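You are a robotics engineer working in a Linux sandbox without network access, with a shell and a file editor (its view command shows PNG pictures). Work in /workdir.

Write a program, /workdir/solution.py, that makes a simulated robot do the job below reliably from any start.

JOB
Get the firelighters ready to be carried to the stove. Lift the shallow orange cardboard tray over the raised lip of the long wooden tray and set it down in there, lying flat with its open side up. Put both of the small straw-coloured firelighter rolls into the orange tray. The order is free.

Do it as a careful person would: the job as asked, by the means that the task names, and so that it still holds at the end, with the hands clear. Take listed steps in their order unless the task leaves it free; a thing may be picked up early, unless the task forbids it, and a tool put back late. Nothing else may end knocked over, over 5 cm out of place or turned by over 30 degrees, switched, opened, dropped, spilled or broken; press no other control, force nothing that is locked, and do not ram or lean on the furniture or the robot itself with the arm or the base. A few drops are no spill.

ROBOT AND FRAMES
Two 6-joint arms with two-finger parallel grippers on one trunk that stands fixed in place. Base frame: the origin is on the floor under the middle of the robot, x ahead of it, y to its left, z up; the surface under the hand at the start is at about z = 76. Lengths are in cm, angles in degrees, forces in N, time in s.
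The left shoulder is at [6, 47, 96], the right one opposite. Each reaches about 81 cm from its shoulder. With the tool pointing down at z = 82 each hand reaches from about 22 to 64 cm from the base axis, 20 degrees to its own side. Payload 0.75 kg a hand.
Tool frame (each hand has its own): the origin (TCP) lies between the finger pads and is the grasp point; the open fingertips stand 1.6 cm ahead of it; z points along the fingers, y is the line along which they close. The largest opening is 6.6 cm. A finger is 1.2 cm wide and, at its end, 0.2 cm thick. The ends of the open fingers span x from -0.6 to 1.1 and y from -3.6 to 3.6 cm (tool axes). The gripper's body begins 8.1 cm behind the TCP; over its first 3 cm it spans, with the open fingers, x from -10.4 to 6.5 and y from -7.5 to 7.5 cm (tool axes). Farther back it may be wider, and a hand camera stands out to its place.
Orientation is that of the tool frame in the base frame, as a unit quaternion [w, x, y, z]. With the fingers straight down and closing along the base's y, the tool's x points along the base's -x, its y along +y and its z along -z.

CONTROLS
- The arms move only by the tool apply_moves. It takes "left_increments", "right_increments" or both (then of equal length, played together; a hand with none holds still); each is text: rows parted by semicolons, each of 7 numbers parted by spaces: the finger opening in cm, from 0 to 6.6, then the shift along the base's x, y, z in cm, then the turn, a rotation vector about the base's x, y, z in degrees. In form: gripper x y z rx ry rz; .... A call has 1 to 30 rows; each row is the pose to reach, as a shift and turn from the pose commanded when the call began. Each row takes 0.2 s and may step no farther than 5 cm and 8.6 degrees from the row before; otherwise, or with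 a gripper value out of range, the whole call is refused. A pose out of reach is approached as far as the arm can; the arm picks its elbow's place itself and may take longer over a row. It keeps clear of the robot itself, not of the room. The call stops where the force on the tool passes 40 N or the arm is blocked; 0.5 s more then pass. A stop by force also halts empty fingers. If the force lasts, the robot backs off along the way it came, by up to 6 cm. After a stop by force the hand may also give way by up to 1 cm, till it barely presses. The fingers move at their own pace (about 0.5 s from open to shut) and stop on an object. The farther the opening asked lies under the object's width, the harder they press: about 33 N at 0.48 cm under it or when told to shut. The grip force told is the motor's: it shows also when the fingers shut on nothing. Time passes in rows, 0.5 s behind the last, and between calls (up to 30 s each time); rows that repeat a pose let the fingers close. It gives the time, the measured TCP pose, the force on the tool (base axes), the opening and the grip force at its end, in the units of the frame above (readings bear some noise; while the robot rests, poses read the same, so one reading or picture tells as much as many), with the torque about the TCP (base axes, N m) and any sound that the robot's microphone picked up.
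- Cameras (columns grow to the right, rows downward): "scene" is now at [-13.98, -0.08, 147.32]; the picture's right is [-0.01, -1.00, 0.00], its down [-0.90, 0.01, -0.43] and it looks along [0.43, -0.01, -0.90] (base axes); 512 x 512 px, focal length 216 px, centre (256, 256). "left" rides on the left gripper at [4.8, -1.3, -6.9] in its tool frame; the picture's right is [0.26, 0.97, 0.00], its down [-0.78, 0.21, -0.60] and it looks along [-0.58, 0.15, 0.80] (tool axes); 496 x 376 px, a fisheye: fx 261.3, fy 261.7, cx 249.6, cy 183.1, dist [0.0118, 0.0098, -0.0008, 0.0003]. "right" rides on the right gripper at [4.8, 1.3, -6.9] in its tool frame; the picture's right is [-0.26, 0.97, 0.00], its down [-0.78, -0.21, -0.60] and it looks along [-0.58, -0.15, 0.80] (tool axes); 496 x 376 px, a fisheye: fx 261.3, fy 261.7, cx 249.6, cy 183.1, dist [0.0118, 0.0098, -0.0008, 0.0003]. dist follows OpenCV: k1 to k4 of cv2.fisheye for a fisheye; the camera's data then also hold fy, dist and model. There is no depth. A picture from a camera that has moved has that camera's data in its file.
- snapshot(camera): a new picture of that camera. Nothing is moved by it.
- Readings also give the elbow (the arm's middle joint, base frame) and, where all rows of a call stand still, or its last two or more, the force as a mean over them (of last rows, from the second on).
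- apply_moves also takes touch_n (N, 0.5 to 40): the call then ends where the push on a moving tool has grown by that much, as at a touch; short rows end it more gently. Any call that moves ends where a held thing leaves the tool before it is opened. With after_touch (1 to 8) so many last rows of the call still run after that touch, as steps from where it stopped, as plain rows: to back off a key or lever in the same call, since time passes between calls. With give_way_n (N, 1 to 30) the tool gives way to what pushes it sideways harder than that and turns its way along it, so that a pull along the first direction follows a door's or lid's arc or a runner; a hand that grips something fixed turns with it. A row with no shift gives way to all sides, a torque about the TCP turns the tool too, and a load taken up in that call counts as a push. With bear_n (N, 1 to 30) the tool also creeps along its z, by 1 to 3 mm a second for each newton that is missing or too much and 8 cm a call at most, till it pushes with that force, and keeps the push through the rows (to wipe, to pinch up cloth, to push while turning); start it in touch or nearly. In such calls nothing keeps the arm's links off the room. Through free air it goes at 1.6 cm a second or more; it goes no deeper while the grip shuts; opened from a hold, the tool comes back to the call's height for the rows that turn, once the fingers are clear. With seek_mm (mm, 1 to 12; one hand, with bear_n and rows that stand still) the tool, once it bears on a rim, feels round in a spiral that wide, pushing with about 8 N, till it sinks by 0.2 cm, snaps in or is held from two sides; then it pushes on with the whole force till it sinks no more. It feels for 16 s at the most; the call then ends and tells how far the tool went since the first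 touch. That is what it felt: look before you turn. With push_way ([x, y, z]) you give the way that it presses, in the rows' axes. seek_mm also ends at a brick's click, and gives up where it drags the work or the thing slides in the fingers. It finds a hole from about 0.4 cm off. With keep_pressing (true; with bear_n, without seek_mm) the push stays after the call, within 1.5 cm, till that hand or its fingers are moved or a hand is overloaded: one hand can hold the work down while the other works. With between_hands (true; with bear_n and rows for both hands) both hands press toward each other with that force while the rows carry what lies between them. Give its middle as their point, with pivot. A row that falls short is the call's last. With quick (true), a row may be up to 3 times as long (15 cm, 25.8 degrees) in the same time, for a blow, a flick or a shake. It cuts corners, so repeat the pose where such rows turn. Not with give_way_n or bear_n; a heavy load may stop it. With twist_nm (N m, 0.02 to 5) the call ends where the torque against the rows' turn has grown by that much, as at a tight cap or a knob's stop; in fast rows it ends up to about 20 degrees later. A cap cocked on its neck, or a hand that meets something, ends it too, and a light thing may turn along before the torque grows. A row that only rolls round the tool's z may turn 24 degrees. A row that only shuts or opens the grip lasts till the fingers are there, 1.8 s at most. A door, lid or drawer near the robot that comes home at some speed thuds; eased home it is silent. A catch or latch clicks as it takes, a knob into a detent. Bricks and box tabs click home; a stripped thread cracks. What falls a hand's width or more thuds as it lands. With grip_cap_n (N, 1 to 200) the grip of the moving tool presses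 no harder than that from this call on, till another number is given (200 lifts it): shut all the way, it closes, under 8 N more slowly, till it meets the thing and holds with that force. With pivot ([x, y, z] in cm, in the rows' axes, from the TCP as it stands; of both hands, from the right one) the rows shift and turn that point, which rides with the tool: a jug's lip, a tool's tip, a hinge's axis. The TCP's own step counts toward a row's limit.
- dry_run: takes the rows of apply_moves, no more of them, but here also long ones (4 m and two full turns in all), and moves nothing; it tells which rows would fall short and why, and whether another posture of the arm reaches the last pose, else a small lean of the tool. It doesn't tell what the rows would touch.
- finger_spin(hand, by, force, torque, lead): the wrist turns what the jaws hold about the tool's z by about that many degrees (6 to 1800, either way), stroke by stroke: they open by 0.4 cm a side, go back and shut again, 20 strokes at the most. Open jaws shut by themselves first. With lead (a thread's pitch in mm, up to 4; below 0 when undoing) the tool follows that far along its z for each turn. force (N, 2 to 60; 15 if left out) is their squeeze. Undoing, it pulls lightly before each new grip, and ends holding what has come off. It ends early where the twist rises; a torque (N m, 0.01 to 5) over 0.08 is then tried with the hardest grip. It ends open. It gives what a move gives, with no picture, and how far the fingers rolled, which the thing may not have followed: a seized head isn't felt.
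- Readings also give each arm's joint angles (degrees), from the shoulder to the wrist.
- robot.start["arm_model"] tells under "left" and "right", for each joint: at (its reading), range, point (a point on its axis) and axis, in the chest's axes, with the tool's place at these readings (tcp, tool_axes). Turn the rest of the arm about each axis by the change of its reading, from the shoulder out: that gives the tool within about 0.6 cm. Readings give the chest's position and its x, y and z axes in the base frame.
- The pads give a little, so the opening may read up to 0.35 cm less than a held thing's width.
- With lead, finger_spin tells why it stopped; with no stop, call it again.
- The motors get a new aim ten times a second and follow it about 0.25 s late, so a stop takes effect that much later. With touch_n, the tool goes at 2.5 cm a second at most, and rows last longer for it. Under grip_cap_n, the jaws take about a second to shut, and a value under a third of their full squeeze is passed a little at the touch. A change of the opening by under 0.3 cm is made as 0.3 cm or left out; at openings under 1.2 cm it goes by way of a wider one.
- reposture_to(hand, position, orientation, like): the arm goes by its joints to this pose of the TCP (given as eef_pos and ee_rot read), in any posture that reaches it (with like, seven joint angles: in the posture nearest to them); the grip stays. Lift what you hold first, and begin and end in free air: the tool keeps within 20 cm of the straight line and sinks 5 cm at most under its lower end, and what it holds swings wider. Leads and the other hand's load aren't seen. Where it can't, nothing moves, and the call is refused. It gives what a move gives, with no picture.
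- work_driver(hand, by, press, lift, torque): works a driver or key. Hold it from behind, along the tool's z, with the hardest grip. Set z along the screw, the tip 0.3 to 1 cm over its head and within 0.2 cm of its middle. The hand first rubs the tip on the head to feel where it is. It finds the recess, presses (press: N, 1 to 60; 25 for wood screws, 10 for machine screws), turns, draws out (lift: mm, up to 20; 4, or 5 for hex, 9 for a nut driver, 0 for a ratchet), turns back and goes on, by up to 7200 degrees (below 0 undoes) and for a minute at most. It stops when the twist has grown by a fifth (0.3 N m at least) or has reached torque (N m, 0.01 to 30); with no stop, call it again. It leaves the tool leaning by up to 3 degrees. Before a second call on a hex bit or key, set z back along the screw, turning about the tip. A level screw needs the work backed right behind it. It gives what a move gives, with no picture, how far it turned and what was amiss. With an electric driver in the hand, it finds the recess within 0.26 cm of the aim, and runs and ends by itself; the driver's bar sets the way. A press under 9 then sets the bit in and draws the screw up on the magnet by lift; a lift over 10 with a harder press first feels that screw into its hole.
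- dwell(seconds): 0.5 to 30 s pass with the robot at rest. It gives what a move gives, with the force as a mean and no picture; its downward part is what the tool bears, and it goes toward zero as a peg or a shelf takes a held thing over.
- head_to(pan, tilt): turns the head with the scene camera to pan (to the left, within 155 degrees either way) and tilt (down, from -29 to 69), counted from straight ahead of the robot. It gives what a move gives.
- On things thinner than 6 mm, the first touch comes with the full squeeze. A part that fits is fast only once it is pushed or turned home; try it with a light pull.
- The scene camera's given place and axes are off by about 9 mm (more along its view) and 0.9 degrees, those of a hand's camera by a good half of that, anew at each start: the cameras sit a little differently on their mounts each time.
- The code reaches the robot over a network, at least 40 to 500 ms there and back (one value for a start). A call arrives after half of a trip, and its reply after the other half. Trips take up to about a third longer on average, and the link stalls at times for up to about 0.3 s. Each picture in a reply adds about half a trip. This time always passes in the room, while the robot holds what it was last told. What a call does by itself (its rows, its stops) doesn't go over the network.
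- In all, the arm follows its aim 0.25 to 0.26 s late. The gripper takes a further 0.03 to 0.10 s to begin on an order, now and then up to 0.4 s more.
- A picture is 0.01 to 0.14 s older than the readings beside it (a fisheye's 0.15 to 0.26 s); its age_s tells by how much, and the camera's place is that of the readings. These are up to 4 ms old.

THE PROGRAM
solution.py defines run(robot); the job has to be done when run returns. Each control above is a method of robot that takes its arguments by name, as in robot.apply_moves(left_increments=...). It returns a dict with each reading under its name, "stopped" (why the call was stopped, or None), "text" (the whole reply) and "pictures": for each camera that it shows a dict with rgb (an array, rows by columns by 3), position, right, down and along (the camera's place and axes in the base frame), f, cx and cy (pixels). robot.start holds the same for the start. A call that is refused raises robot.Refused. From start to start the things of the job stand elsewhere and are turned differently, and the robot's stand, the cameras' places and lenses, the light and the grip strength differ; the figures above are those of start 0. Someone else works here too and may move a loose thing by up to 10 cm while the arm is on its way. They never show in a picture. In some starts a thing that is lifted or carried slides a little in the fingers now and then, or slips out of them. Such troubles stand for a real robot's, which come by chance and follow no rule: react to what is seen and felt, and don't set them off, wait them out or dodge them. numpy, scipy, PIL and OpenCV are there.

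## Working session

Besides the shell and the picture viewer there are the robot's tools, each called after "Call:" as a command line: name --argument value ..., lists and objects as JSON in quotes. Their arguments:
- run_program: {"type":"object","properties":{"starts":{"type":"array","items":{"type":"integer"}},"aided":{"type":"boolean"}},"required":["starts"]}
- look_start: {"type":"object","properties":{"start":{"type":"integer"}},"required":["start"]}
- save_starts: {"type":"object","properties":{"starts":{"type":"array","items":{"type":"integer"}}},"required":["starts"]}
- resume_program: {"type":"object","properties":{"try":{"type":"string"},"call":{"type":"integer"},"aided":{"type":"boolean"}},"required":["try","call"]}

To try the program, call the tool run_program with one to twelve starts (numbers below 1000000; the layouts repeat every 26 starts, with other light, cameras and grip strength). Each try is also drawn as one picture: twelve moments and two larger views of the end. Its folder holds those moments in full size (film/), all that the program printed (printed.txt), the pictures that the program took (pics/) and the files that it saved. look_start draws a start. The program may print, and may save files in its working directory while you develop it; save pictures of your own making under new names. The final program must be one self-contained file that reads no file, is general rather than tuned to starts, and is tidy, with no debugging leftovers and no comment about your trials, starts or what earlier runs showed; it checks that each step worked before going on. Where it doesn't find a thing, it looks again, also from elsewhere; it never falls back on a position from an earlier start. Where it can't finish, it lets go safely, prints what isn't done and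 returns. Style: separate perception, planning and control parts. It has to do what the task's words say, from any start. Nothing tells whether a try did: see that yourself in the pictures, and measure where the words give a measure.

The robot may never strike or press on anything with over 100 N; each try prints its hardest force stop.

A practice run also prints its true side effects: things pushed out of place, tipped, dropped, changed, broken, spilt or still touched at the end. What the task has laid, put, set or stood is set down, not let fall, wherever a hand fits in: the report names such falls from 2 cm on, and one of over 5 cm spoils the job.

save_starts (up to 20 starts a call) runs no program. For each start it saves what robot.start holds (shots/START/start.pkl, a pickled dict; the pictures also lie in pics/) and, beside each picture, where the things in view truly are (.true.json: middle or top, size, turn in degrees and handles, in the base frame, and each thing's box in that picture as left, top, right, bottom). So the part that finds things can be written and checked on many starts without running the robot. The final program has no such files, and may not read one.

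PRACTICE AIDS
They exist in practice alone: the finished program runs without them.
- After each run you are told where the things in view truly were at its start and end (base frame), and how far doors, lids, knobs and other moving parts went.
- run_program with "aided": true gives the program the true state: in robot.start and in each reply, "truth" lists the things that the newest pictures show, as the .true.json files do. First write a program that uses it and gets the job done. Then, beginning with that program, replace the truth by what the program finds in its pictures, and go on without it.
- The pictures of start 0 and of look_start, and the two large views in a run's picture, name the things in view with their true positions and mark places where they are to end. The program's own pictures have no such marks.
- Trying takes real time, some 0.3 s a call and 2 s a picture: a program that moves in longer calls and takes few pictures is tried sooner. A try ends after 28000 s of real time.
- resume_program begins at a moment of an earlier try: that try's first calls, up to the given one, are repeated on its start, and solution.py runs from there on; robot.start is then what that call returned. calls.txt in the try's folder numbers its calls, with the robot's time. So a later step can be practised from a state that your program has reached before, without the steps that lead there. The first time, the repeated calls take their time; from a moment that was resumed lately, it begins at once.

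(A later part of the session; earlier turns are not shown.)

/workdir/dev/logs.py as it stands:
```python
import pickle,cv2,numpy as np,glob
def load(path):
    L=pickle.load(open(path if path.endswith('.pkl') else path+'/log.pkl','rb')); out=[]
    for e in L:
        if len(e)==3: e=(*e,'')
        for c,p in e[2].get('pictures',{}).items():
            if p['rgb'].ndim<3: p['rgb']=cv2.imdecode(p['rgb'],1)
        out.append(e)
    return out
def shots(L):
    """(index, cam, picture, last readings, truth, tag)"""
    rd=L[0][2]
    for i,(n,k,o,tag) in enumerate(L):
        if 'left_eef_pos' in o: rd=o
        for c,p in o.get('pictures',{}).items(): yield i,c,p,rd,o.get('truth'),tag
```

View /workdir/v/a.png

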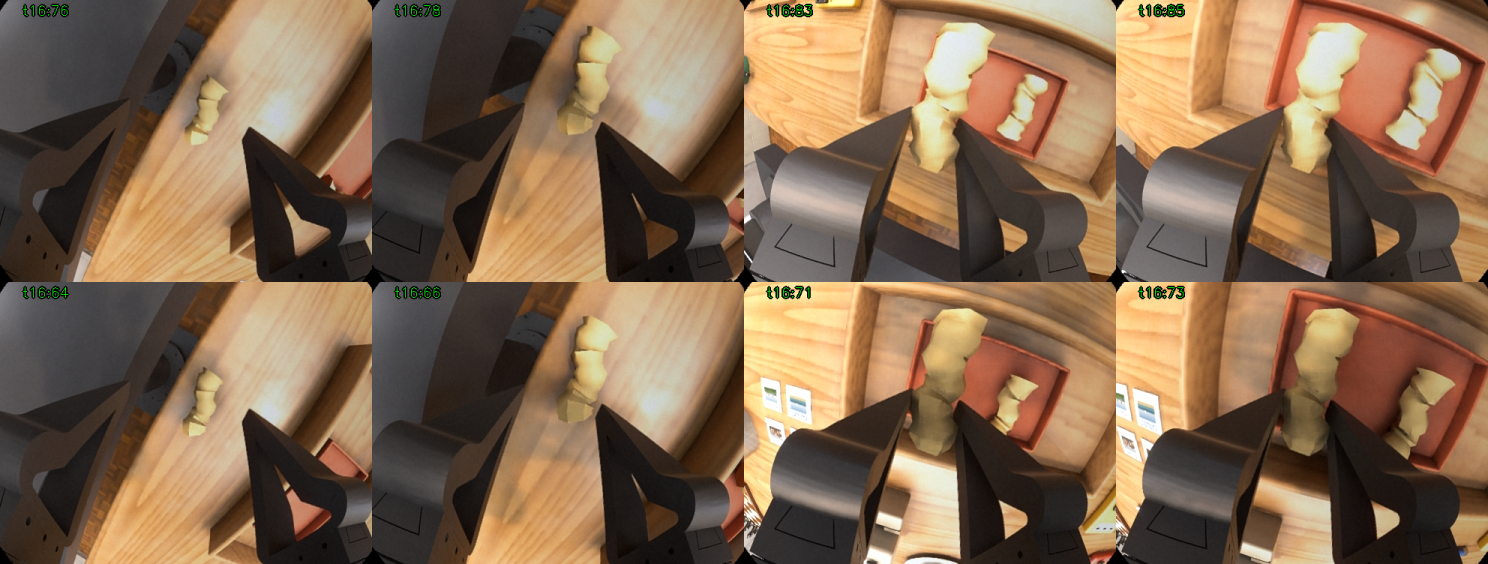

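Call:
run_program --starts '[29,31,33,34,36,37,38,39,40,41,42,43]' --aided true

```text
start 29: the program ran to its end; ended at 127 s after 70 calls; force stops 0; side effects: none; picture: runs/015_start29/film.png
truly, at the start (base frame, cm): firelighter carton middle [43.0, -15.0, 77.0], turned -180.0 degrees; kindling tray middle [44.1, 7.2, 78.5], turned -100.0 degrees; firelighter middle [30.0, -8.3, 77.3], turned 113.0 degrees; firelighter middle [23.8, 11.2, 77.3], turned 157.0 degrees; photo slide middle [50.0, -23.5, 76.1], turned -90.0 degrees; photo slide middle [50.0, -30.0, 76.1], turned -89.0 degrees; money jar lid middle [59.9, -42.0, 89.8], turned to -0.0 degrees (shut 0.0, open 110.0); photo slide middle [57.0, -23.5, 76.1], turned -92.0 degrees; photo slide middle [57.0, -30.0, 76.1], turned -87.0 degrees; money jar zero button middle [63.0, -42.0, 90.9], slid to -0.0 (shut 0.0, open 0.2); counting money jar middle [60.5, -42.0, 83.0], turned -90.0 degrees; battery tester button middle [52.0, 28.0, 78.4], slid to -0.0 (shut 0.0, open 0.2); slide viewer middle [64.3, -10.0, 80.2], turned 90.0 degrees; coin middle [49.0, -51.0, 76.1], turned -30.0 degrees; battery tester middle [54.0, 30.0, 77.3], turned -90.0 degrees; rechargeable battery middle [61.0, 22.0, 76.7], turned 180.0 degrees
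truly, at the end (base frame, cm): firelighter carton middle [42.0, 4.0, 77.8], turned -101.0 degrees; kindling tray middle [44.1, 7.2, 78.5], turned -100.0 degrees; firelighter middle [41.9, 0.8, 78.5], turned 165.0 degrees; firelighter middle [41.9, 6.0, 78.5], turned -10.0 degrees; lantern crank middle [33.0, 66.0, 79.4], turned to 0.0 degrees (shut 0.0, open 360.0); photo slide middle [50.0, -30.0, 76.1], turned -89.0 degrees; battery tester button middle [52.0, 28.0, 78.4], slid to -0.0 (shut 0.0, open 0.2); money jar lid middle [59.9, -42.0, 89.8], turned to -0.0 degrees (shut 0.0, open 110.0); coin middle [49.0, -51.0, 76.1], turned -30.0 degrees; photo slide middle [50.0, -23.5, 76.1], turned -90.0 degrees; battery tester middle [54.0, 30.0, 77.3], turned -90.0 degrees; wind-up lantern middle [33.0, 73.0, 86.9], turned -90.0 degrees; money jar zero button middle [63.0, -42.0, 90.9], slid to -0.0 (shut 0.0, open 0.2); coin middle [49.5, -54.6, 76.1], turned -30.0 degrees; tin of metal polish middle [31.0, -69.0, 77.1], turned -90.0 degrees; coin middle [53.0, -51.0, 76.1], turned -30.0 degrees
truly, parts that move: money jar lid turns from 0 (shut) to 110 (open) degrees: -0 at the start, -0 to -0 on the way, -0 at the end; money jar zero button slides from 0 (shut) to 2 (open) mm: -0 at the start, -0 to -0 on the way, -0 at the end; battery tester button slides from 0 (shut) to 2 (open) mm: -0 at the start, -0 to -0 on the way, -0 at the end; lantern crank turns from 0 (shut) to 360 (open) degrees: 0 at the start, 0 to 0 on the way, 0 at the end; nutcracker lever turns from 0 (shut) to 61 (open) degrees: -0 at the start, -0 to -0 on the way, -0 at the end; lantern switch turns from 0 (shut) to 24 (open) degrees: -0 at the start, -0 to -0 on the way, -0 at the end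; slide viewer switch turns from 0 (shut) to 24 (open) degrees: -0 at the start, -0 to -0 on the way, -0 at the end
Done: the orange tray lies in the wooden tray with both rolls in it.

start 31: the program ran to its end; ended at 147 s after 74 calls; force stops 0; side effects: none; picture: runs/015_start31/film.png
truly, at the start (base frame, cm): firelighter carton middle [38.9, -7.5, 77.0], turned -172.0 degrees; kindling tray middle [50.3, 17.9, 78.5], turned -4.0 degrees; firelighter middle [25.0, -2.4, 77.3], turned -135.0 degrees; firelighter middle [27.2, 7.8, 77.3], turned 3.0 degrees; photo slide middle [50.0, -13.5, 76.1], turned -90.0 degrees; photo slide middle [50.0, -20.0, 76.1], turned -89.0 degrees; photo slide middle [57.0, -13.5, 76.1], turned -92.0 degrees; photo slide middle [57.0, -20.0, 76.1], turned -87.0 degrees; money jar lid middle [59.9, -32.0, 89.8], turned to -0.0 degrees (shut 0.0, open 110.0); money jar zero button middle [63.0, -32.0, 90.9], slid to -0.0 (shut 0.0, open 0.2); slide viewer middle [64.3, 0.0, 80.2], turned 90.0 degrees; slide viewer switch middle [66.9, 2.5, 84.9], turned to -0.0 degrees (shut 0.0, open 24.0); counting money jar middle [60.5, -32.0, 83.0], turned -90.0 degrees; battery tester button middle [52.0, 38.0, 78.4], slid to -0.0 (shut 0.0, open 0.2); coin middle [53.0, -41.0, 76.1], turned -30.0 degrees; coin middle [49.5, -44.6, 76.1], turned -30.0 degrees
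truly, at the end (base frame, cm): firelighter carton middle [48.4, 18.4, 77.8], turned -178.0 degrees; kindling tray middle [50.3, 17.9, 78.5], turned -4.0 degrees; firelighter middle [45.4, 18.9, 78.5], turned 92.0 degrees; firelighter middle [51.2, 18.5, 78.5], turned -87.0 degrees; tin of metal polish middle [31.0, -59.0, 77.1], turned -90.0 degrees; coin middle [49.0, -41.0, 76.1], turned -30.0 degrees; coin middle [49.5, -44.6, 76.1], turned -30.0 degrees; coin middle [48.5, -48.2, 76.1], turned -30.0 degrees; money jar lid middle [59.9, -32.0, 89.8], turned to -0.0 degrees (shut 0.0, open 110.0); battery tester middle [54.0, 40.0, 77.3], turned -90.0 degrees; coin middle [53.0, -41.0, 76.1], turned -30.0 degrees; coin middle [53.8, -44.6, 76.1], turned -30.0 degrees; coin middle [52.9, -48.2, 76.1], turned -30.0 degrees; money jar zero button middle [63.0, -32.0, 90.9], slid to -0.0 (shut 0.0, open 0.2); photo slide middle [50.0, -20.0, 76.1], turned -89.0 degrees; counting money jar middle [60.5, -32.0, 83.0], turned -90.0 degrees
truly, parts that move: money jar lid turns from 0 (shut) to 110 (open) degrees: -0 at the start, -0 to -0 on the way, -0 at the end; money jar zero button slides from 0 (shut) to 2 (open) mm: -0 at the start, -0 to -0 on the way, -0 at the end; slide viewer switch turns from 0 (shut) to 24 (open) degrees: -0 at the start, -0 to -0 on the way, -0 at the end; battery tester button slides from 0 (shut) to 2 (open) mm: -0 at the start, -0 to -0 on the way, -0 at the end; music box lid turns from 0 (shut) to 95 (open) degrees: -0 at the start, -0 to -0 on the way, -0 at the end
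Looking again: the orange tray is not where it was expected
Done: the orange tray lies in the wooden tray with both rolls in it.

start 33: the program ran to its end; ended at 151 s after 79 calls; force stops 0; side effects: none; picture: runs/015_start33/film.png
truly, at the start (base frame, cm): firelighter carton middle [45.4, -13.2, 77.0], turned -169.0 degrees; kindling tray middle [43.0, 9.0, 78.5], turned 90.0 degrees; firelighter middle [22.6, -4.7, 77.3], turned 154.0 degrees; firelighter middle [23.8, 10.8, 77.3], turned 48.0 degrees; battery tester button middle [52.0, 28.0, 78.4], slid to -0.0 (shut 0.0, open 0.2); photo slide middle [50.0, -23.5, 76.1], turned -90.0 degrees; battery tester middle [54.0, 30.0, 77.3], turned -90.0 degrees; photo slide middle [50.0, -30.0, 76.1], turned -89.0 degrees; rechargeable battery middle [61.0, 22.0, 76.7], turned 180.0 degrees; photo slide middle [57.0, -23.5, 76.1], turned -92.0 degrees; slide viewer switch middle [66.9, -7.5, 84.9], turned to -0.0 degrees (shut 0.0, open 24.0); rechargeable battery middle [65.0, 22.0, 76.7], turned 180.0 degrees; slide viewer middle [64.3, -10.0, 80.2], turned 90.0 degrees; photo slide middle [57.0, -30.0, 76.1], turned -87.0 degrees; money jar lid middle [59.9, -42.0, 89.8], turned to -0.0 degrees (shut 0.0, open 110.0)
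truly, at the end (base frame, cm): firelighter carton middle [43.4, 7.1, 77.8], turned -93.0 degrees; kindling tray middle [43.0, 9.0, 78.5], turned 90.0 degrees; firelighter middle [42.7, 10.2, 78.5], turned -5.0 degrees; firelighter middle [42.8, 3.4, 78.5], turned 177.0 degrees; lantern crank middle [33.0, 66.0, 79.4], turned to 0.0 degrees (shut 0.0, open 360.0); battery tester button middle [52.0, 28.0, 78.4], slid to -0.0 (shut 0.0, open 0.2); photo slide middle [50.0, -30.0, 76.1], turned -89.0 degrees; money jar lid middle [59.9, -42.0, 89.8], turned to -0.0 degrees (shut 0.0, open 110.0); coin middle [49.0, -51.0, 76.1], turned -30.0 degrees; battery tester middle [54.0, 30.0, 77.3], turned -90.0 degrees; photo slide middle [50.0, -23.5, 76.1], turned -90.0 degrees; wind-up lantern middle [33.0, 73.0, 86.9], turned -90.0 degrees; coin middle [49.5, -54.6, 76.1], turned -30.0 degrees; money jar zero button middle [63.0, -42.0, 90.9], slid to -0.0 (shut 0.0, open 0.2); tin of metal polish middle [31.0, -69.0, 77.1], turned -90.0 degrees; coin middle [48.5, -58.2, 76.1], turned -30.0 degrees
truly, parts that move: battery tester button slides from 0 (shut) to 2 (open) mm: -0 at the start, -0 to -0 on the way, -0 at the end; slide viewer switch turns from 0 (shut) to 24 (open) degrees: -0 at the start, -0 to -0 on the way, -0 at the end; money jar lid turns from 0 (shut) to 110 (open) degrees: -0 at the start, -0 to -0 on the way, -0 at the end; lantern crank turns from 0 (shut) to 360 (open) degrees: 0 at the start, 0 to 0 on the way, 0 at the end; nutcracker lever turns from 0 (shut) to 61 (open) degrees: -0 at the start, -0 to -0 on the way, -0 at the end; lantern switch turns from 0 (shut) to 24 (open) degrees: -0 at the start, -0 to -0 on the way, -0 at the end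; money jar zero button slides from 0 (shut) to 2 (open) mm: -0 at the start, -0 to -0 on the way, -0 at the end
Looking again: the firelighter roll needs another grasp
Done: the orange tray lies in the wooden tray with both rolls in it.

start 34: the program ran to its end; ended at 166 s after 87 calls; force stops 0; side effects: none; picture: runs/015_start34/film.png
truly, at the start (base frame, cm): firelighter carton middle [40.9, -12.9, 77.0], turned -79.0 degrees; kindling tray middle [53.4, 17.8, 78.5], turned -169.0 degrees; firelighter middle [26.5, -5.3, 77.3], turned -172.0 degrees; firelighter middle [30.0, 6.1, 77.3], turned 166.0 degrees; photo slide middle [50.0, -13.5, 76.1], turned -90.0 degrees; photo slide middle [50.0, -20.0, 76.1], turned -89.0 degrees; money jar lid middle [59.9, -32.0, 89.8], turned to -0.0 degrees (shut 0.0, open 110.0); photo slide middle [57.0, -13.5, 76.1], turned -92.0 degrees; photo slide middle [57.0, -20.0, 76.1], turned -87.0 degrees; money jar zero button middle [63.0, -32.0, 90.9], slid to -0.0 (shut 0.0, open 0.2); counting money jar middle [60.5, -32.0, 83.0], turned -90.0 degrees; slide viewer switch middle [66.9, 2.5, 84.9], turned to -0.0 degrees (shut 0.0, open 24.0); slide viewer middle [64.3, 0.0, 80.2], turned 90.0 degrees; coin middle [49.0, -41.0, 76.1], turned -30.0 degrees; rechargeable battery middle [61.0, 32.0, 76.7], turned -180.0 degrees; coin middle [53.0, -41.0, 76.1], turned -30.0 degrees
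truly, at the end (base frame, cm): firelighter carton middle [52.4, 17.7, 77.8], turned 9.0 degrees; kindling tray middle [53.4, 17.8, 78.5], turned -169.0 degrees; firelighter middle [55.7, 18.6, 78.5], turned -80.0 degrees; firelighter middle [49.8, 17.4, 78.5], turned 100.0 degrees; tin of metal polish middle [31.0, -59.0, 77.1], turned -90.0 degrees; coin middle [49.0, -41.0, 76.1], turned -30.0 degrees; coin middle [49.6, -44.6, 76.1], turned -30.0 degrees; coin middle [48.6, -48.2, 76.1], turned -30.0 degrees; money jar lid middle [59.9, -32.0, 89.8], turned to -0.0 degrees (shut 0.0, open 110.0); coin middle [53.0, -41.0, 76.1], turned -30.0 degrees; battery tester middle [54.0, 40.0, 77.3], turned -90.0 degrees; coin middle [53.8, -44.6, 76.1], turned -30.0 degrees; coin middle [52.9, -48.2, 76.1], turned -30.0 degrees; money jar zero button middle [63.0, -32.0, 90.9], slid to -0.0 (shut 0.0, open 0.2); photo slide middle [50.0, -20.0, 76.1], turned -89.0 degrees; counting money jar middle [60.5, -32.0, 83.0], turned -90.0 degrees
truly, parts that move: money jar lid turns from 0 (shut) to 110 (open) degrees: -0 at the start, -0 to -0 on the way, -0 at the end; money jar zero button slides from 0 (shut) to 2 (open) mm: -0 at the start, -0 to -0 on the way, -0 at the end; slide viewer switch turns from 0 (shut) to 24 (open) degrees: -0 at the start, -0 to -0 on the way, -0 at the end; music box lid turns from 0 (shut) to 95 (open) degrees: -0 at the start, -0 to -0 on the way, -0 at the end
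Done: the orange tray lies in the wooden tray with both rolls in it.

start 36: the program ran to its end; ended at 113 s after 67 calls; force stops 0; side effects: none; picture: runs/015_start36/film.png
truly, at the start (base frame, cm): firelighter carton middle [39.5, -8.3, 77.0], turned -30.0 degrees; kindling tray middle [49.5, 21.5, 78.5], turned 87.0 degrees; firelighter middle [35.6, 10.1, 77.3], turned 142.0 degrees; firelighter middle [28.5, 16.1, 77.3], turned -115.0 degrees; photo slide middle [55.0, -8.5, 76.1], turned -90.0 degrees; photo slide middle [55.0, -15.0, 76.1], turned -89.0 degrees; photo slide middle [62.0, -8.5, 76.1], turned -92.0 degrees; money jar lid middle [64.9, -27.0, 89.8], turned to -0.0 degrees (shut 0.0, open 110.0); photo slide middle [62.0, -15.0, 76.1], turned -87.0 degrees; money jar zero button middle [68.0, -27.0, 90.9], slid to -0.0 (shut 0.0, open 0.2); counting money jar middle [65.5, -27.0, 83.0], turned -90.0 degrees; slide viewer middle [69.3, 5.0, 80.2], turned 90.0 degrees; slide viewer switch middle [71.9, 7.5, 84.9], turned to -0.0 degrees (shut 0.0, open 24.0)
truly, at the end (base frame, cm): firelighter carton middle [49.7, 21.3, 77.8], turned 88.0 degrees; kindling tray middle [49.5, 21.5, 78.5], turned 87.0 degrees; firelighter middle [49.7, 24.4, 78.5], turned 178.0 degrees; firelighter middle [49.0, 18.5, 78.5], turned -2.0 degrees; tin of metal polish middle [36.0, -54.0, 77.1], turned -90.0 degrees; coin middle [53.5, -43.2, 76.1], turned -30.0 degrees; felt polishing block middle [37.0, -67.0, 78.9], turned -90.0 degrees; coin middle [54.0, -36.0, 76.1], turned -30.0 degrees; coin middle [54.5, -39.6, 76.1], turned -30.0 degrees; coin middle [58.0, -36.0, 76.1], turned -30.0 degrees; coin middle [57.9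, -43.2, 76.1], turned -30.0 degrees; music box lid middle [57.9, -58.0, 83.5], turned to -0.0 degrees (shut 0.0, open 95.0); coin middle [58.8, -39.6, 76.1], turned -30.0 degrees; battery tester middle [59.0, 45.0, 77.3], turned -90.0 degrees; money jar lid middle [64.9, -27.0, 89.8], turned to -0.0 degrees (shut 0.0, open 110.0)
truly, parts that move: money jar lid turns from 0 (shut) to 110 (open) degrees: -0 at the start, -0 to -0 on the way, -0 at the end; money jar zero button slides from 0 (shut) to 2 (open) mm: -0 at the start, -0 to -0 on the way, -0 at the end; slide viewer switch turns from 0 (shut) to 24 (open) degrees: -0 at the start, -0 to -0 on the way, -0 at the end; music box lid turns from 0 (shut) to 95 (open) degrees: -0 at the start, -0 to -0 on the way, -0 at the end; battery tester button slides from 0 (shut) to 2 (open) mm: -0 at the start, -0 to -0 on the way, -0 at the end
Done: the orange tray lies in the wooden tray with both rolls in it.

start 37: the program ran to its end; ended at 231 s after 114 calls; force stops 0; side effects: none; picture: runs/015_start37/film.png
truly, at the start (base frame, cm): firelighter carton middle [51.2, -17.3, 77.0], turned -89.0 degrees; kindling tray middle [49.6, 20.9, 78.5], turned 20.0 degrees; firelighter middle [37.2, -10.2, 77.3], turned 61.0 degrees; firelighter middle [40.6, 3.4, 77.3], turned -136.0 degrees; money jar lid middle [69.9, -32.0, 89.8], turned to -0.0 degrees (shut 0.0, open 110.0); photo slide middle [60.0, -20.0, 76.1], turned -89.0 degrees; photo slide middle [60.0, -13.5, 76.1], turned -90.0 degrees; money jar zero button middle [73.0, -32.0, 90.9], slid to -0.0 (shut 0.0, open 0.2); coin middle [59.0, -41.0, 76.1], turned -30.0 degrees
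truly, at the end (base frame, cm): firelighter carton middle [49.6, 21.2, 77.8], turned -158.0 degrees; kindling tray middle [49.6, 20.9, 78.5], turned 20.0 degrees; firelighter middle [46.9, 20.4, 78.5], turned 114.0 degrees; firelighter middle [52.5, 22.2, 78.5], turned -68.0 degrees; tin of metal polish middle [41.0, -59.0, 77.1], turned -90.0 degrees; coin middle [59.0, -41.0, 76.1], turned -30.0 degrees
truly, parts that move: money jar lid turns from 0 (shut) to 110 (open) degrees: -0 at the start, -0 to -0 on the way, -0 at the end; money jar zero button slides from 0 (shut) to 2 (open) mm: -0 at the start, -0 to -0 on the way, -0 at the end; slide viewer switch turns from 0 (shut) to 24 (open) degrees: -0 at the start, -0 to -0 on the way, -0 at the end; battery tester button slides from 0 (shut) to 2 (open) mm: -0 at the start, -0 to -0 on the way, -0 at the end; lighter trigger slides from 0 (shut) to 4 (open) mm: -0 at the start, -0 to -0 on the way, -0 at the end
Done: the orange tray lies in the wooden tray with both rolls in it.

start 38: the program ran to its end; ended at 127 s after 69 calls; force stops 0; side effects: none; picture: runs/015_start38/film.png
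truly, at the start (base frame, cm): firelighter carton middle [45.4, -7.0, 77.0], turned 169.0 degrees; kindling tray middle [53.0, 19.0, 78.5], turned 90.0 degrees; firelighter middle [40.3, 4.5, 77.3], turned -76.0 degrees; firelighter middle [37.5, 14.6, 77.3], turned 2.0 degrees; photo slide middle [60.0, -13.5, 76.1], turned -90.0 degrees; photo slide middle [60.0, -20.0, 76.1], turned -89.0 degrees; photo slide middle [67.0, -13.5, 76.1], turned -92.0 degrees; photo slide middle [67.0, -20.0, 76.1], turned -87.0 degrees; money jar lid middle [69.9, -32.0, 89.8], turned to -0.0 degrees (shut 0.0, open 110.0)
truly, at the end (base frame, cm): firelighter carton middle [52.5, 20.1, 77.8], turned -89.0 degrees; kindling tray middle [53.0, 19.0, 78.5], turned 90.0 degrees; firelighter middle [52.7, 17.4, 78.5], turned 1.0 degrees; firelighter middle [52.7, 23.2, 78.5], turned 1.0 degrees; tin of metal polish middle [41.0, -59.0, 77.1], turned -90.0 degrees; coin middle [59.0, -41.0, 76.1], turned -30.0 degrees
truly, parts that move: money jar lid turns from 0 (shut) to 110 (open) degrees: -0 at the start, -0 to -0 on the way, -0 at the end; slide viewer switch turns from 0 (shut) to 24 (open) degrees: -0 at the start, -0 to -0 on the way, -0 at the end; money jar zero button slides from 0 (shut) to 2 (open) mm: -0 at the start, -0 to -0 on the way, -0 at the end; battery tester button slides from 0 (shut) to 2 (open) mm: -0 at the start, -0 to -0 on the way, -0 at the end; lighter trigger slides from 0 (shut) to 4 (open) mm: -0 at the start, -0 to -0 on the way, -0 at the end
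Done: the orange tray lies in the wooden tray with both rolls in it.

start 39: the program ran to its end; ended at 149 s after 91 calls; force stops 0; side effects: none; picture: runs/015_start39/film.png
truly, at the start (base frame, cm): firelighter carton middle [44.0, -18.0, 77.0], turned -27.0 degrees; kindling tray middle [48.0, 14.0, 78.5], turned 90.0 degrees; firelighter middle [28.0, -9.9, 77.3], turned 136.0 degrees; firelighter middle [33.2, 18.6, 77.3], turned 85.0 degrees; photo slide middle [55.0, -18.5, 76.1], turned -90.0 degrees; photo slide middle [55.0, -25.0, 76.1], turned -89.0 degrees; money jar lid middle [64.9, -37.0, 89.8], turned to -0.0 degrees (shut 0.0, open 110.0); photo slide middle [62.0, -18.5, 76.1], turned -92.0 degrees; photo slide middle [62.0, -25.0, 76.1], turned -87.0 degrees; money jar zero button middle [68.0, -37.0, 90.9], slid to -0.0 (shut 0.0, open 0.2); counting money jar middle [65.5, -37.0, 83.0], turned -90.0 degrees; coin middle [54.0, -46.0, 76.1], turned -30.0 degrees; battery tester button middle [57.0, 33.0, 78.4], slid to -0.0 (shut 0.0, open 0.2); coin middle [58.0, -46.0, 76.1], turned -30.0 degrees; coin middle [54.5, -49.6, 76.1], turned -30.0 degrees; slide viewer middle [69.3, -5.0, 80.2], turned 90.0 degrees
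truly, at the end (base frame, cm): firelighter carton middle [47.8, 14.9, 77.8], turned -91.0 degrees; kindling tray middle [48.0, 14.0, 78.5], turned 90.0 degrees; firelighter middle [47.1, 12.1, 78.5], turned 179.0 degrees; firelighter middle [47.2, 17.9, 78.5], turned 179.0 degrees; tin of metal polish middle [36.0, -64.0, 77.1], turned -90.0 degrees; coin middle [54.0, -46.0, 76.1], turned -30.0 degrees; coin middle [54.5, -49.6, 76.1], turned -30.0 degrees; coin middle [53.5, -53.2, 76.1], turned -30.0 degrees; money jar lid middle [64.9, -37.0, 89.8], turned to -0.0 degrees (shut 0.0, open 110.0); photo slide middle [55.0, -25.0, 76.1], turned -89.0 degrees; lantern crank middle [38.0, 71.0, 79.4], turned to 0.0 degrees (shut 0.0, open 360.0); battery tester middle [59.0, 35.0, 77.3], turned -90.0 degrees; coin middle [58.0, -46.0, 76.1], turned -30.0 degrees
truly, parts that move: money jar lid turns from 0 (shut) to 110 (open) degrees: -0 at the start, -0 to -0 on the way, -0 at the end; money jar zero button slides from 0 (shut) to 2 (open) mm: -0 at the start, -0 to -0 on the way, -0 at the end; battery tester button slides from 0 (shut) to 2 (open) mm: -0 at the start, -0 to -0 on the way, -0 at the end; lantern crank turns from 0 (shut) to 360 (open) degrees: 0 at the start, 0 to 0 on the way, 0 at the end; slide viewer switch turns from 0 (shut) to 24 (open) degrees: -0 at the start, -0 to -0 on the way, -0 at the end
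Done: the orange tray lies in the wooden tray with both rolls in it.

start 40: the program ran to its end; ended at 263 s after 128 calls; force stops 0; side effects: none; picture: runs/015_start40/film.png
truly, at the start (base frame, cm): firelighter carton middle [42.6, -16.1, 77.0], turned 84.0 degrees; kindling tray middle [48.0, 14.0, 78.5], turned 90.0 degrees; firelighter middle [32.3, -10.6, 77.3], turned 142.0 degrees; firelighter middle [29.0, 0.4, 77.3], turned 86.0 degrees; photo slide middle [55.0, -18.5, 76.1], turned -90.0 degrees; photo slide middle [55.0, -25.0, 76.1], turned -89.0 degrees; money jar lid middle [64.9, -37.0, 89.8], turned to -0.0 degrees (shut 0.0, open 110.0); photo slide middle [62.0, -18.5, 76.1], turned -92.0 degrees; photo slide middle [62.0, -25.0, 76.1], turned -87.0 degrees; money jar zero button middle [68.0, -37.0, 90.9], slid to -0.0 (shut 0.0, open 0.2); counting money jar middle [65.5, -37.0, 83.0], turned -90.0 degrees; coin middle [58.0, -46.0, 76.1], turned -30.0 degrees; slide viewer middle [69.3, -5.0, 80.2], turned 90.0 degrees; coin middle [62.1, -46.0, 76.1], turned -30.0 degrees; coin middle [53.5, -53.2, 76.1], turned -30.0 degrees; slide viewer switch middle [71.9, -2.5, 84.9], turned to -0.0 degrees (shut 0.0, open 24.0)
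truly, at the end (base frame, cm): firelighter carton middle [49.1, 15.4, 77.8], turned 90.0 degrees; kindling tray middle [48.0, 14.0, 78.5], turned 90.0 degrees; firelighter middle [48.6, 12.6, 78.5], turned 178.0 degrees; firelighter middle [48.5, 18.5, 78.5], turned 178.0 degrees; tin of metal polish middle [36.0, -64.0, 77.1], turned -90.0 degrees; coin middle [54.0, -46.0, 76.1], turned -30.0 degrees; coin middle [54.5, -49.6, 76.1], turned -30.0 degrees; lantern crank middle [38.0, 71.0, 79.4], turned to 0.0 degrees (shut 0.0, open 360.0); coin middle [53.5, -53.2, 76.1], turned -30.0 degrees; money jar lid middle [64.9, -37.0, 89.8], turned to -0.0 degrees (shut 0.0, open 110.0); photo slide middle [55.0, -25.0, 76.1], turned -89.0 degrees; battery tester middle [59.0, 35.0, 77.3], turned -90.0 degrees; coin middle [58.0, -46.0, 76.1], turned -30.0 degrees
truly, parts that move: money jar lid turns from 0 (shut) to 110 (open) degrees: -0 at the start, -0 to -0 on the way, -0 at the end; money jar zero button slides from 0 (shut) to 2 (open) mm: -0 at the start, -0 to -0 on the way, -0 at the end; slide viewer switch turns from 0 (shut) to 24 (open) degrees: -0 at the start, -0 to -0 on the way, -0 at the end; battery tester button slides from 0 (shut) to 2 (open) mm: -0 at the start, -0 to -0 on the way, -0 at the end; lantern crank turns from 0 (shut) to 360 (open) degrees: 0 at the start, 0 to 0 on the way, 0 at the end
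Done: the orange tray lies in the wooden tray with both rolls in it.

start 41: the program ran to its end; ended at 151 s after 81 calls; force stops 0; side effects: none; picture: runs/015_start41/film.png
truly, at the start (base frame, cm): firelighter carton middle [33.9, -12.7, 77.0], turned 46.0 degrees; kindling tray middle [44.5, 17.7, 78.5], turned -89.0 degrees; firelighter middle [29.7, 5.9, 77.3], turned -26.0 degrees; firelighter middle [30.9, 12.4, 77.3], turned -143.0 degrees; photo slide middle [50.0, -13.5, 76.1], turned -90.0 degrees; photo slide middle [50.0, -20.0, 76.1], turned -89.0 degrees; photo slide middle [57.0, -13.5, 76.1], turned -92.0 degrees; battery tester button middle [52.0, 38.0, 78.4], slid to -0.0 (shut 0.0, open 0.2); money jar lid middle [59.9, -32.0, 89.8], turned to -0.0 degrees (shut 0.0, open 110.0); photo slide middle [57.0, -20.0, 76.1], turned -87.0 degrees; money jar zero button middle [63.0, -32.0, 90.9], slid to -0.0 (shut 0.0, open 0.2)
truly, at the end (base frame, cm): firelighter carton middle [44.4, 17.4, 77.8], turned 94.0 degrees; kindling tray middle [44.5, 17.7, 78.5], turned -89.0 degrees; firelighter middle [44.6, 20.5, 78.5], turned 3.0 degrees; firelighter middle [44.4, 14.7, 78.5], turned 4.0 degrees; tin of metal polish middle [31.0, -59.0, 77.1], turned -90.0 degrees; coin middle [49.0, -41.0, 76.1], turned -30.0 degrees; coin middle [49.5, -44.6, 76.1], turned -30.0 degrees; coin middle [48.5, -48.2, 76.1], turned -30.0 degrees; money jar lid middle [59.9, -32.0, 89.8], turned to -0.0 degrees (shut 0.0, open 110.0); battery tester middle [54.0, 40.0, 77.3], turned -90.0 degrees; coin middle [53.0, -41.0, 76.1], turned -30.0 degrees; coin middle [53.8, -44.6, 76.1], turned -30.0 degrees; coin middle [52.9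, -48.2, 76.1], turned -30.0 degrees; money jar zero button middle [63.0, -32.0, 90.9], slid to -0.0 (shut 0.0, open 0.2); photo slide middle [50.0, -20.0, 76.1], turned -89.0 degrees; counting money jar middle [60.5, -32.0, 83.0], turned -90.0 degrees
truly, parts that move: battery tester button slides from 0 (shut) to 2 (open) mm: -0 at the start, -0 to -0 on the way, -0 at the end; money jar lid turns from 0 (shut) to 110 (open) degrees: -0 at the start, -0 to -0 on the way, -0 at the end; money jar zero button slides from 0 (shut) to 2 (open) mm: -0 at the start, -0 to -0 on the way, -0 at the end; slide viewer switch turns from 0 (shut) to 24 (open) degrees: -0 at the start, -0 to -0 on the way, -0 at the end; music box lid turns from 0 (shut) to 95 (open) degrees: -0 at the start, -0 to -0 on the way, -0 at the end; lighter trigger slides from 0 (shut) to 4 (open) mm: -0 at the start, -0 to -0 on the way, -0 at the end
Done: the orange tray lies in the wooden tray with both rolls in it.

start 42: the program ran to its end; ended at 201 s after 112 calls; force stops 0; side effects: none; picture: runs/015_start42/film.png
truly, at the start (base frame, cm): firelighter carton middle [39.4, -14.9, 77.0], turned -62.0 degrees; kindling tray middle [42.6, 15.0, 78.5], turned 92.0 degrees; firelighter middle [31.8, -3.8, 77.3], turned -3.0 degrees; firelighter middle [23.8, 12.0, 77.3], turned -75.0 degrees; money jar lid middle [59.9, -32.0, 89.8], turned to -0.0 degrees (shut 0.0, open 110.0); money jar zero button middle [63.0, -32.0, 90.9], slid to -0.0 (shut 0.0, open 0.2); photo slide middle [50.0, -20.0, 76.1], turned -89.0 degrees; photo slide middle [50.0, -13.5, 76.1], turned -90.0 degrees; counting money jar middle [60.5, -32.0, 83.0], turned -90.0 degrees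; photo slide middle [57.0, -20.0, 76.1], turned -87.0 degrees; photo slide middle [57.0, -13.5, 76.1], turned -92.0 degrees; coin middle [49.0, -41.0, 76.1], turned -30.0 degrees; coin middle [53.0, -41.0, 76.1], turned -30.0 degrees; coin middle [49.5, -44.6, 76.1], turned -30.0 degrees; coin middle [57.1, -41.0, 76.1], turned -30.0 degrees; coin middle [53.8, -44.6, 76.1], turned -30.0 degrees
truly, at the end (base frame, cm): firelighter carton middle [41.8, 15.8, 77.8], turned 91.0 degrees; kindling tray middle [42.6, 15.0, 78.5], turned 92.0 degrees; firelighter middle [41.3, 12.2, 78.5], turned 0.0 degrees; firelighter middle [42.1, 18.3, 78.5], turned 0.0 degrees; tin of metal polish middle [31.0, -59.0, 77.1], turned -90.0 degrees; coin middle [49.0, -41.0, 76.1], turned -30.0 degrees; coin middle [49.5, -44.6, 76.1], turned -30.0 degrees; coin middle [48.5, -48.2, 76.1], turned -30.0 degrees; battery tester middle [54.0, 40.0, 77.3], turned -90.0 degrees; money jar lid middle [59.9, -32.0, 89.8], turned to -0.0 degrees (shut 0.0, open 110.0); coin middle [53.0, -41.0, 76.1], turned -30.0 degrees; coin middle [53.8, -44.6, 76.1], turned -30.0 degrees; coin middle [52.9, -48.2, 76.1], turned -30.0 degrees; money jar zero button middle [63.0, -32.0, 90.9], slid to -0.0 (shut 0.0, open 0.2); photo slide middle [50.0, -20.0, 76.1], turned -89.0 degrees; counting money jar middle [60.5, -32.0, 83.0], turned -90.0 degrees
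truly, parts that move: money jar lid turns from 0 (shut) to 110 (open) degrees: -0 at the start, -0 to -0 on the way, -0 at the end; money jar zero button slides from 0 (shut) to 2 (open) mm: -0 at the start, -0 to -0 on the way, -0 at the end; slide viewer switch turns from 0 (shut) to 24 (open) degrees: -0 at the start, -0 to -0 on the way, -0 at the end; battery tester button slides from 0 (shut) to 2 (open) mm: -0 at the start, -0 to -0 on the way, -0 at the end; music box lid turns from 0 (shut) to 95 (open) degrees: -0 at the start, -0 to -0 on the way, -0 at the end
Done: the orange tray lies in the wooden tray with both rolls in it.

start 43: the program ran to its end; ended at 209 s after 119 calls; force stops 0; side effects: none; picture: runs/015_start43/film.png
truly, at the start (base frame, cm): firelighter carton middle [46.2, -12.3, 77.0], turned 91.0 degrees; kindling tray middle [48.0, 14.0, 78.5], turned 90.0 degrees; firelighter middle [27.8, -8.4, 77.3], turned -144.0 degrees; firelighter middle [30.2, 1.8, 77.3], turned 128.0 degrees; photo slide middle [55.0, -18.5, 76.1], turned -90.0 degrees; photo slide middle [55.0, -25.0, 76.1], turned -89.0 degrees; photo slide middle [62.0, -18.5, 76.1], turned -92.0 degrees; photo slide middle [62.0, -25.0, 76.1], turned -87.0 degrees; money jar lid middle [64.9, -37.0, 89.8], turned to -0.0 degrees (shut 0.0, open 110.0); money jar zero button middle [68.0, -37.0, 90.9], slid to -0.0 (shut 0.0, open 0.2); slide viewer middle [69.3, -5.0, 80.2], turned 90.0 degrees; slide viewer switch middle [71.9, -2.5, 84.9], turned to -0.0 degrees (shut 0.0, open 24.0); counting money jar middle [65.5, -37.0, 83.0], turned -90.0 degrees
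truly, at the end (base frame, cm): firelighter carton middle [47.1, 14.7, 77.8], turned 90.0 degrees; kindling tray middle [48.0, 14.0, 78.5], turned 90.0 degrees; firelighter middle [46.7, 17.7, 78.5], turned -2.0 degrees; firelighter middle [46.5, 11.5, 78.5], turned 179.0 degrees; tin of metal polish middle [36.0, -64.0, 77.1], turned -90.0 degrees; coin middle [54.0, -46.0, 76.1], turned -30.0 degrees; coin middle [54.5, -49.6, 76.1], turned -30.0 degrees; coin middle [53.5, -53.2, 76.1], turned -30.0 degrees; money jar lid middle [64.9, -37.0, 89.8], turned to -0.0 degrees (shut 0.0, open 110.0); photo slide middle [55.0, -25.0, 76.1], turned -89.0 degrees; lantern crank middle [38.0, 71.0, 79.4], turned to 0.0 degrees (shut 0.0, open 360.0); battery tester middle [59.0, 35.0, 77.3], turned -90.0 degrees; coin middle [58.0, -46.0, 76.1], turned -30.0 degrees
truly, parts that move: money jar lid turns from 0 (shut) to 110 (open) degrees: -0 at the start, -0 to -0 on the way, -0 at the end; money jar zero button slides from 0 (shut) to 2 (open) mm: -0 at the start, -0 to -0 on the way, -0 at the end; slide viewer switch turns from 0 (shut) to 24 (open) degrees: -0 at the start, -0 to -0 on the way, -0 at the end; battery tester button slides from 0 (shut) to 2 (open) mm: -0 at the start, -0 to -0 on the way, -0 at the end; lantern crank turns from 0 (shut) to 360 (open) degrees: 0 at the start, 0 to 0 on the way, 0 at the end; lighter trigger slides from 0 (shut) to 4 (open) mm: -0 at the start, -0 to -0 on the way, -0 at the end
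Looking again: the orange tray is not where it was expected
Looking again: the orange tray is not where it was expected
Done: the orange tray lies in the wooden tray with both rolls in it.
```

```bash
cd /workdir && ls && wc -l src/*.py solution.py && ls runs | tail -20
```

```text
dev
mont.py
pics
runs
shots
solution.py
src
start0
tab.py
v
   198 src/1_geometry.py
   190 src/2a_view.py
    62 src/2b_tray.py
   188 src/2c_carton.py
   142 src/2d_rolls.py
    47 src/2e_ground.py
   125 src/2f_scene.py
   315 src/3_planning.py
   133 src/4_arm.py
   359 src/5_job.py
  1804 solution.py
  3563 total
012_start24
012_start25
012_start26
012_start28
012_start29
012_start30
013_start29
014_start29
015_start29
015_start31
015_start33
015_start34
015_start36
015_start37
015_start38
015_start39
015_start40
015_start41
015_start42
015_start43
```

```bash
cd /workdir && python dev/events.py runs/015_* 2>&1 | head -150
```

```text
== runs/015_start29
   38 inhand ighter was None now [ 1.  -0.2  0.4  0.1  1.6] gap 2.31 z 90.4 at [43.1  5.8 90.3]
   45 moved ighter (array([42.6,  5.8, 82.2]), -11.0, 16) -> (array([42.3,  6.6, 78.5]), -10.0, 0) hands [40.8  5.4 88.1] [ 23.9 -38.  103.4]
   58 inhand ighter was None now [ 0.3  0.2  0.4 -0.1  1. ] gap 2.31 z 87.0 at [41.8  2.  86.6]
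   66 moved ighter (array([42.6,  1.4, 81.9]), 167.0, 10) -> (array([41.9,  0.8, 78.5]), 165.0, 0) hands [ 24.   37.9 103.6] [40.1  0.7 87.7]
== runs/015_start31
   8 moved carton (array([38.9, -7.5, 77. ]), -172.0, 0) -> (array([ 34.2, -12. ,  77. ]), -172.0, 0) hands [32.5 -6.7 81.9] [ 24.1 -38.  103.6]
   53 moved ighter (array([51.8, 18.1, 81.6]), -86.0, 7) -> (array([51.5, 18.4, 78.5]), -86.0, 0) hands [49.2 18.3 88.9] [ 24.  -38.1 103.7]
   72 moved ighter (array([45.3, 18.8, 81.4]), 93.0, 4) -> (array([45.4, 18.9, 78.5]), 92.0, 0) hands [48.5 18.6 88.9] [ 24.  -38.1 103.7]
== runs/015_start33
   54 moved carton (array([43.6,  6.3, 77.8]), -93.0, 0) -> (array([43.4,  7.1, 77.8]), -93.0, 0) hands [41.1  6.8 88.2] [ 23.9 -38.  103.5]
   54 moved ighter (array([42.7,  2.7, 81.8]), 177.0, 3) -> (array([42.8,  3.4, 78.5]), 177.0, 0) hands [41.1  6.8 88.2] [ 23.9 -38.  103.5]
   68 inhand ighter was None now [ 2.9 -0.4  1.   0.4  2.6] gap 2.31 z 89.6 at [44.9  9.2 89.4]
   75 moved ighter (array([43.1,  9.2, 82.7]), -3.0, 25) -> (array([42.7, 10.2, 78.5]), -5.0, 0) hands [40.8  7.8 88.3] [ 23.9 -38.  103.6]
== runs/015_start34
   35 inhand carton was [0.4 5.9 1.4 0.  0.5] now [0.8 7.  1.3 0.  0.7] gap 0.22 z 86.5 at [52.1 17.3 84.7]
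   41 inhand carton was [ 0.8  6.9  1.5 -0.   0.7] now [ 0.9  6.9  0.7 -0.   0.1] gap 0.27 z 79.1 at [52.9 17.4 78. ]
   64 moved ighter (array([50.2, 17.1, 81.4]), 100.0, 6) -> (array([49.7, 17.5, 78.5]), 100.0, 0) hands [50.7 18.1 87.8] [ 24.  -38.  103.6]
   84 moved ighter (array([55.7, 18.2, 81.1]), -81.0, 6) -> (array([55.7, 18.6, 78.5]), -80.0, 0) hands [50.6 18.5 87.5] [ 24.  -38.  103.6]
== runs/015_start36
   40 inhand ighter was None now [ 0.3  0.2  0.8 -0.1  0.8] gap 2.33 z 87.2 at [49.4 16.9 86.4]
   47 moved ighter (array([49.3, 18.6, 81.7]), -2.0, 8) -> (array([49. , 18.5, 78.5]), -2.0, 0) hands [50.1 21.3 89.2] [ 23.9 -38.  103.8]
   65 moved ighter (array([50.2, 24.1, 82. ]), 178.0, 2) -> (array([49.7, 24.4, 78.5]), 178.0, 0) hands [49.6 21.6 89.5] [ 23.9 -38.  103.8]
== runs/015_start37
   39 inhand carton was [-0.7 -6.5  1.7  0.1  0.4] now [-0.7 -6.7  1.8  0.1  0.8] gap 0.21 z 87.0 at [50.  20.8 85.5]
   62 inhand ighter was None now [ 1.7  0.   1.  -0.   0.8] gap 2.31 z 87.5 at [51.2 21.2 86.7]
   69 moved ighter (array([52.2, 21.7, 81.6]), -69.0, 8) -> (array([52.5, 22.2, 78.5]), -68.0, 0) hands [49.6 21.2 87.9] [ 23.9 -38.1 103.4]
   92 moved ighter (array([36.2, -2. , 80.4]), 90.0, 3) -> (array([36.1, -2.1, 77.3]), 91.0, 0) hands [ 24.1  38.1 103.5] [ 24.1 -37.9 103.4]
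   112 moved ighter (array([46.9, 20.5, 82. ]), 112.0, 2) -> (array([46.9, 20.4, 78.5]), 114.0, 0) hands [49.1 21.2 89.3] [ 23.9 -38.1 103.4]
== runs/015_start38
   28 moved carton (array([53.3, 18.4, 77.8]), -88.0, 0) -> (array([52.8, 19.9, 77.8]), -89.0, 0) hands [52.  20.3 87.6] [ 23.9 -38.  103.7]
   47 moved ighter (array([53. , 23. , 81.6]), 2.0, 1) -> (array([52.9, 23. , 78.5]), 1.0, 0) hands [50.7 21.2 88.1] [ 23.9 -38.  103.7]
   59 inhand ighter was None now [-0.6  0.   1.   0.3  0.8] gap 2.32 z 87.5 at [53.  16.8 86.7]
   66 moved ighter (array([53.1, 16.9, 82. ]), 2.0, 8) -> (array([52.7, 17.4, 78.5]), 1.0, 0) hands [51.3 21.1 88.1] [ 23.9 -38.  103.8]
== runs/015_start39
   67 moved ighter (array([47.5, 17.2, 81.7]), 180.0, 4) -> (array([47.5, 17.3, 78.5]), 179.0, 0) hands [48.3 15.1 89.6] [ 23.9 -38.  103.3]
   82 inhand ighter was None now [ 0.5 -0.4  0.4  0.   0.9] gap 2.32 z 85.7 at [49.4 11.8 85.3]
   84 inhand ighter was [ 0.5 -0.4  0.4  0.   0.9] now [ 0.4 -0.5  0.5 -0.   1.1] gap 2.32 z 82.6 at [47.7 11.8 82.1]
   89 moved ighter (array([47.7, 11.8, 82.1]), 179.0, 11) -> (array([47.1, 12.1, 78.5]), 179.0, 0) hands [48.3 14.8 89.7] [ 23.9 -38.  103.3]
== runs/015_start40
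   16 inhand carton was [ 0.8  4.4  0.7 -0.2  0.7] now [ 0.   3.5  1.3 -0.2  0.8] gap 0.22 z 86.4 at [44.6 -8.  85.2]
   47 inhand carton was [ 1.5 -6.5  1.5 -0.1  0.3] now [ 1.  -6.   2.4 -0.1  0.2] gap 0.24 z 95.6 at [48.3 13.  93.7]
   65 inhand carton was [ 1.1 -6.   2.4 -0.1  0.3] now [ 1.4 -5.9  2.4 -0.2  1.3] gap 0.24 z 82.6 at [50.  14.7 81. ]
   69 inhand carton was [ 1.3 -5.9  2.4 -0.2  1.3] now [ 1.1 -6.   2.2 -0.1  0.6] gap 0.24 z 84.2 at [49.2 14.9 83. ]
   80 inhand carton was [ 1.  -6.1  2.3 -0.   0.7] now [ 1.  -6.2  1.5 -0.   1. ] gap 0.26 z 79.6 at [50.1 14.3 79. ]
   84 moved carton (array([50.1, 14.3, 79. ]), 90.0, 10) -> (array([49.9, 14.9, 77.8]), 90.0, 0) hands [49.1 17.3 86.5] [ 24.  -37.9 103.4]
   97 inhand ighter was None now [ 1.1 -0.6  0.4 -0.2  0.8] gap 2.31 z 87.4 at [49.  17.2 86.8]
   104 moved ighter (array([49.1, 17.4, 81.7]), 179.0, 8) -> (array([48.8, 18.1, 78.5]), 178.0, 0) hands [48.3 17.4 88.1] [ 24.  -38.  103.4]
   119 inhand ighter was [-0.1 -1.   0.8 -0.6  0.7] now [ 0.1 -1.1  0.8 -0.7  0.9] gap 2.31 z 82.8 at [48.5 12.  82.2]
   126 moved ighter (array([49. , 12.3, 81.7]), 179.0, 9) -> (array([48.6, 12.6, 78.5]), 178.0, 0) hands [47.8 17.5 89.6] [ 24.  -37.9 103.4]
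== runs/015_start41
   45 inhand ighter was None now [1.1 0.7 0.8 0.  0.8] gap 2.33 z 87.2 at [44.6 19.7 86.5]
   52 moved ighter (array([44.9, 20. , 81.7]), 1.0, 8) -> (array([44.7, 20.4, 78.5]), 3.0, 0) hands [44.7 16.9 88. ] [ 23.9 -38.1 103.6]
   77 moved ighter (array([44.8, 14.3, 81.5]), 5.0, 3) -> (array([44.4, 14.7, 78.5]), 4.0, 0) hands [44.5 16.6 88.1] [ 23.9 -38.1 103.6]
== runs/015_start42
   25 moved carton (array([ 33.9, -10.2,  77.6]), -2.0, 5) -> (array([ 33.2, -10.2,  77. ]), -2.0, 0) hands [ 24.   38.1 103.3] [ 24.2 -37.7 103.4]
   47 moved carton (array([42.4, 14.7, 78.6]), 89.0, 7) -> (array([42.5, 14.8, 77.8]), 88.0, 0) hands [42.2 15.1 88.5] [ 24.  -37.9 103.4]
   66 moved carton (array([42.5, 14.8, 77.8]), 88.0, 0) -> (array([42.2, 15.8, 77.8]), 88.0, 0) hands [42.3 14.7 89.8] [ 23.9 -37.9 103.4]
   66 moved ighter (array([42. , 11.2, 81.8]), -3.0, 5) -> (array([41.6, 12.1, 78.5]), -2.0, 0) hands [42.3 14.7 89.8] [ 23.9 -37.9 103.4]
   80 inhand ighter was None now [-0.2 -0.3  1.5  0.9  2.2] gap 2.32 z 87.4 at [30.8 -1.5 86.2]
   89 moved ighter (array([30.5, -2.8, 81.5]), -113.0, 21) -> (array([30.2, -3.3, 77.3]), -112.0, 0) hands [ 24.   38.  103.4] [ 24.2 -37.7 104.1]
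   102 inhand ighter was None now [ 0.3  0.2  0.6 -0.2  1.7] gap 2.32 z 85.9 at [42.2 18.5 85.3]
   109 moved ighter (array([42.4, 17.6, 82.1]), -3.0, 17) -> (array([42.1, 18.3, 78.5]), 0.0, 0) hands [41.5 15.  88.2] [ 24.  -37.9 104.1]
== runs/015_start43
   28 moved carton (array([ 38.6, -11.6,  77. ]), 89.0, 0) -> (array([ 37.2, -18. ,  77. ]), 90.0, 0) hands [36.4 -4.3 81.9] [ 24.1 -37.9 103.4]
   97 moved carton (array([47.8, 14. , 77.8]), 88.0, 0) -> (array([47.2, 14.8, 77.8]), 88.0, 0) hands [47.9 14.1 89.5] [ 23.9 -38.1 103.5]
   97 moved ighter (array([46.9, 10.6, 81.9]), 177.0, 7) -> (array([46.5, 11.6, 78.5]), 177.0, 0) hands [47.9 14.1 89.5] [ 23.9 -38.1 103.5]
   109 inhand ighter was None now [ 0.7 -0.2  0.4 -0.2  1.2] gap 2.3 z 87.1 at [45.6 17.1 86.6]
   116 moved ighter (array([47. , 16.9, 82.2]), -3.0, 12) -> (array([46.7, 17.7, 78.5]), -2.0, 0) hands [47.1 15.  88. ] [ 23.9 -38.1 103.5]
```

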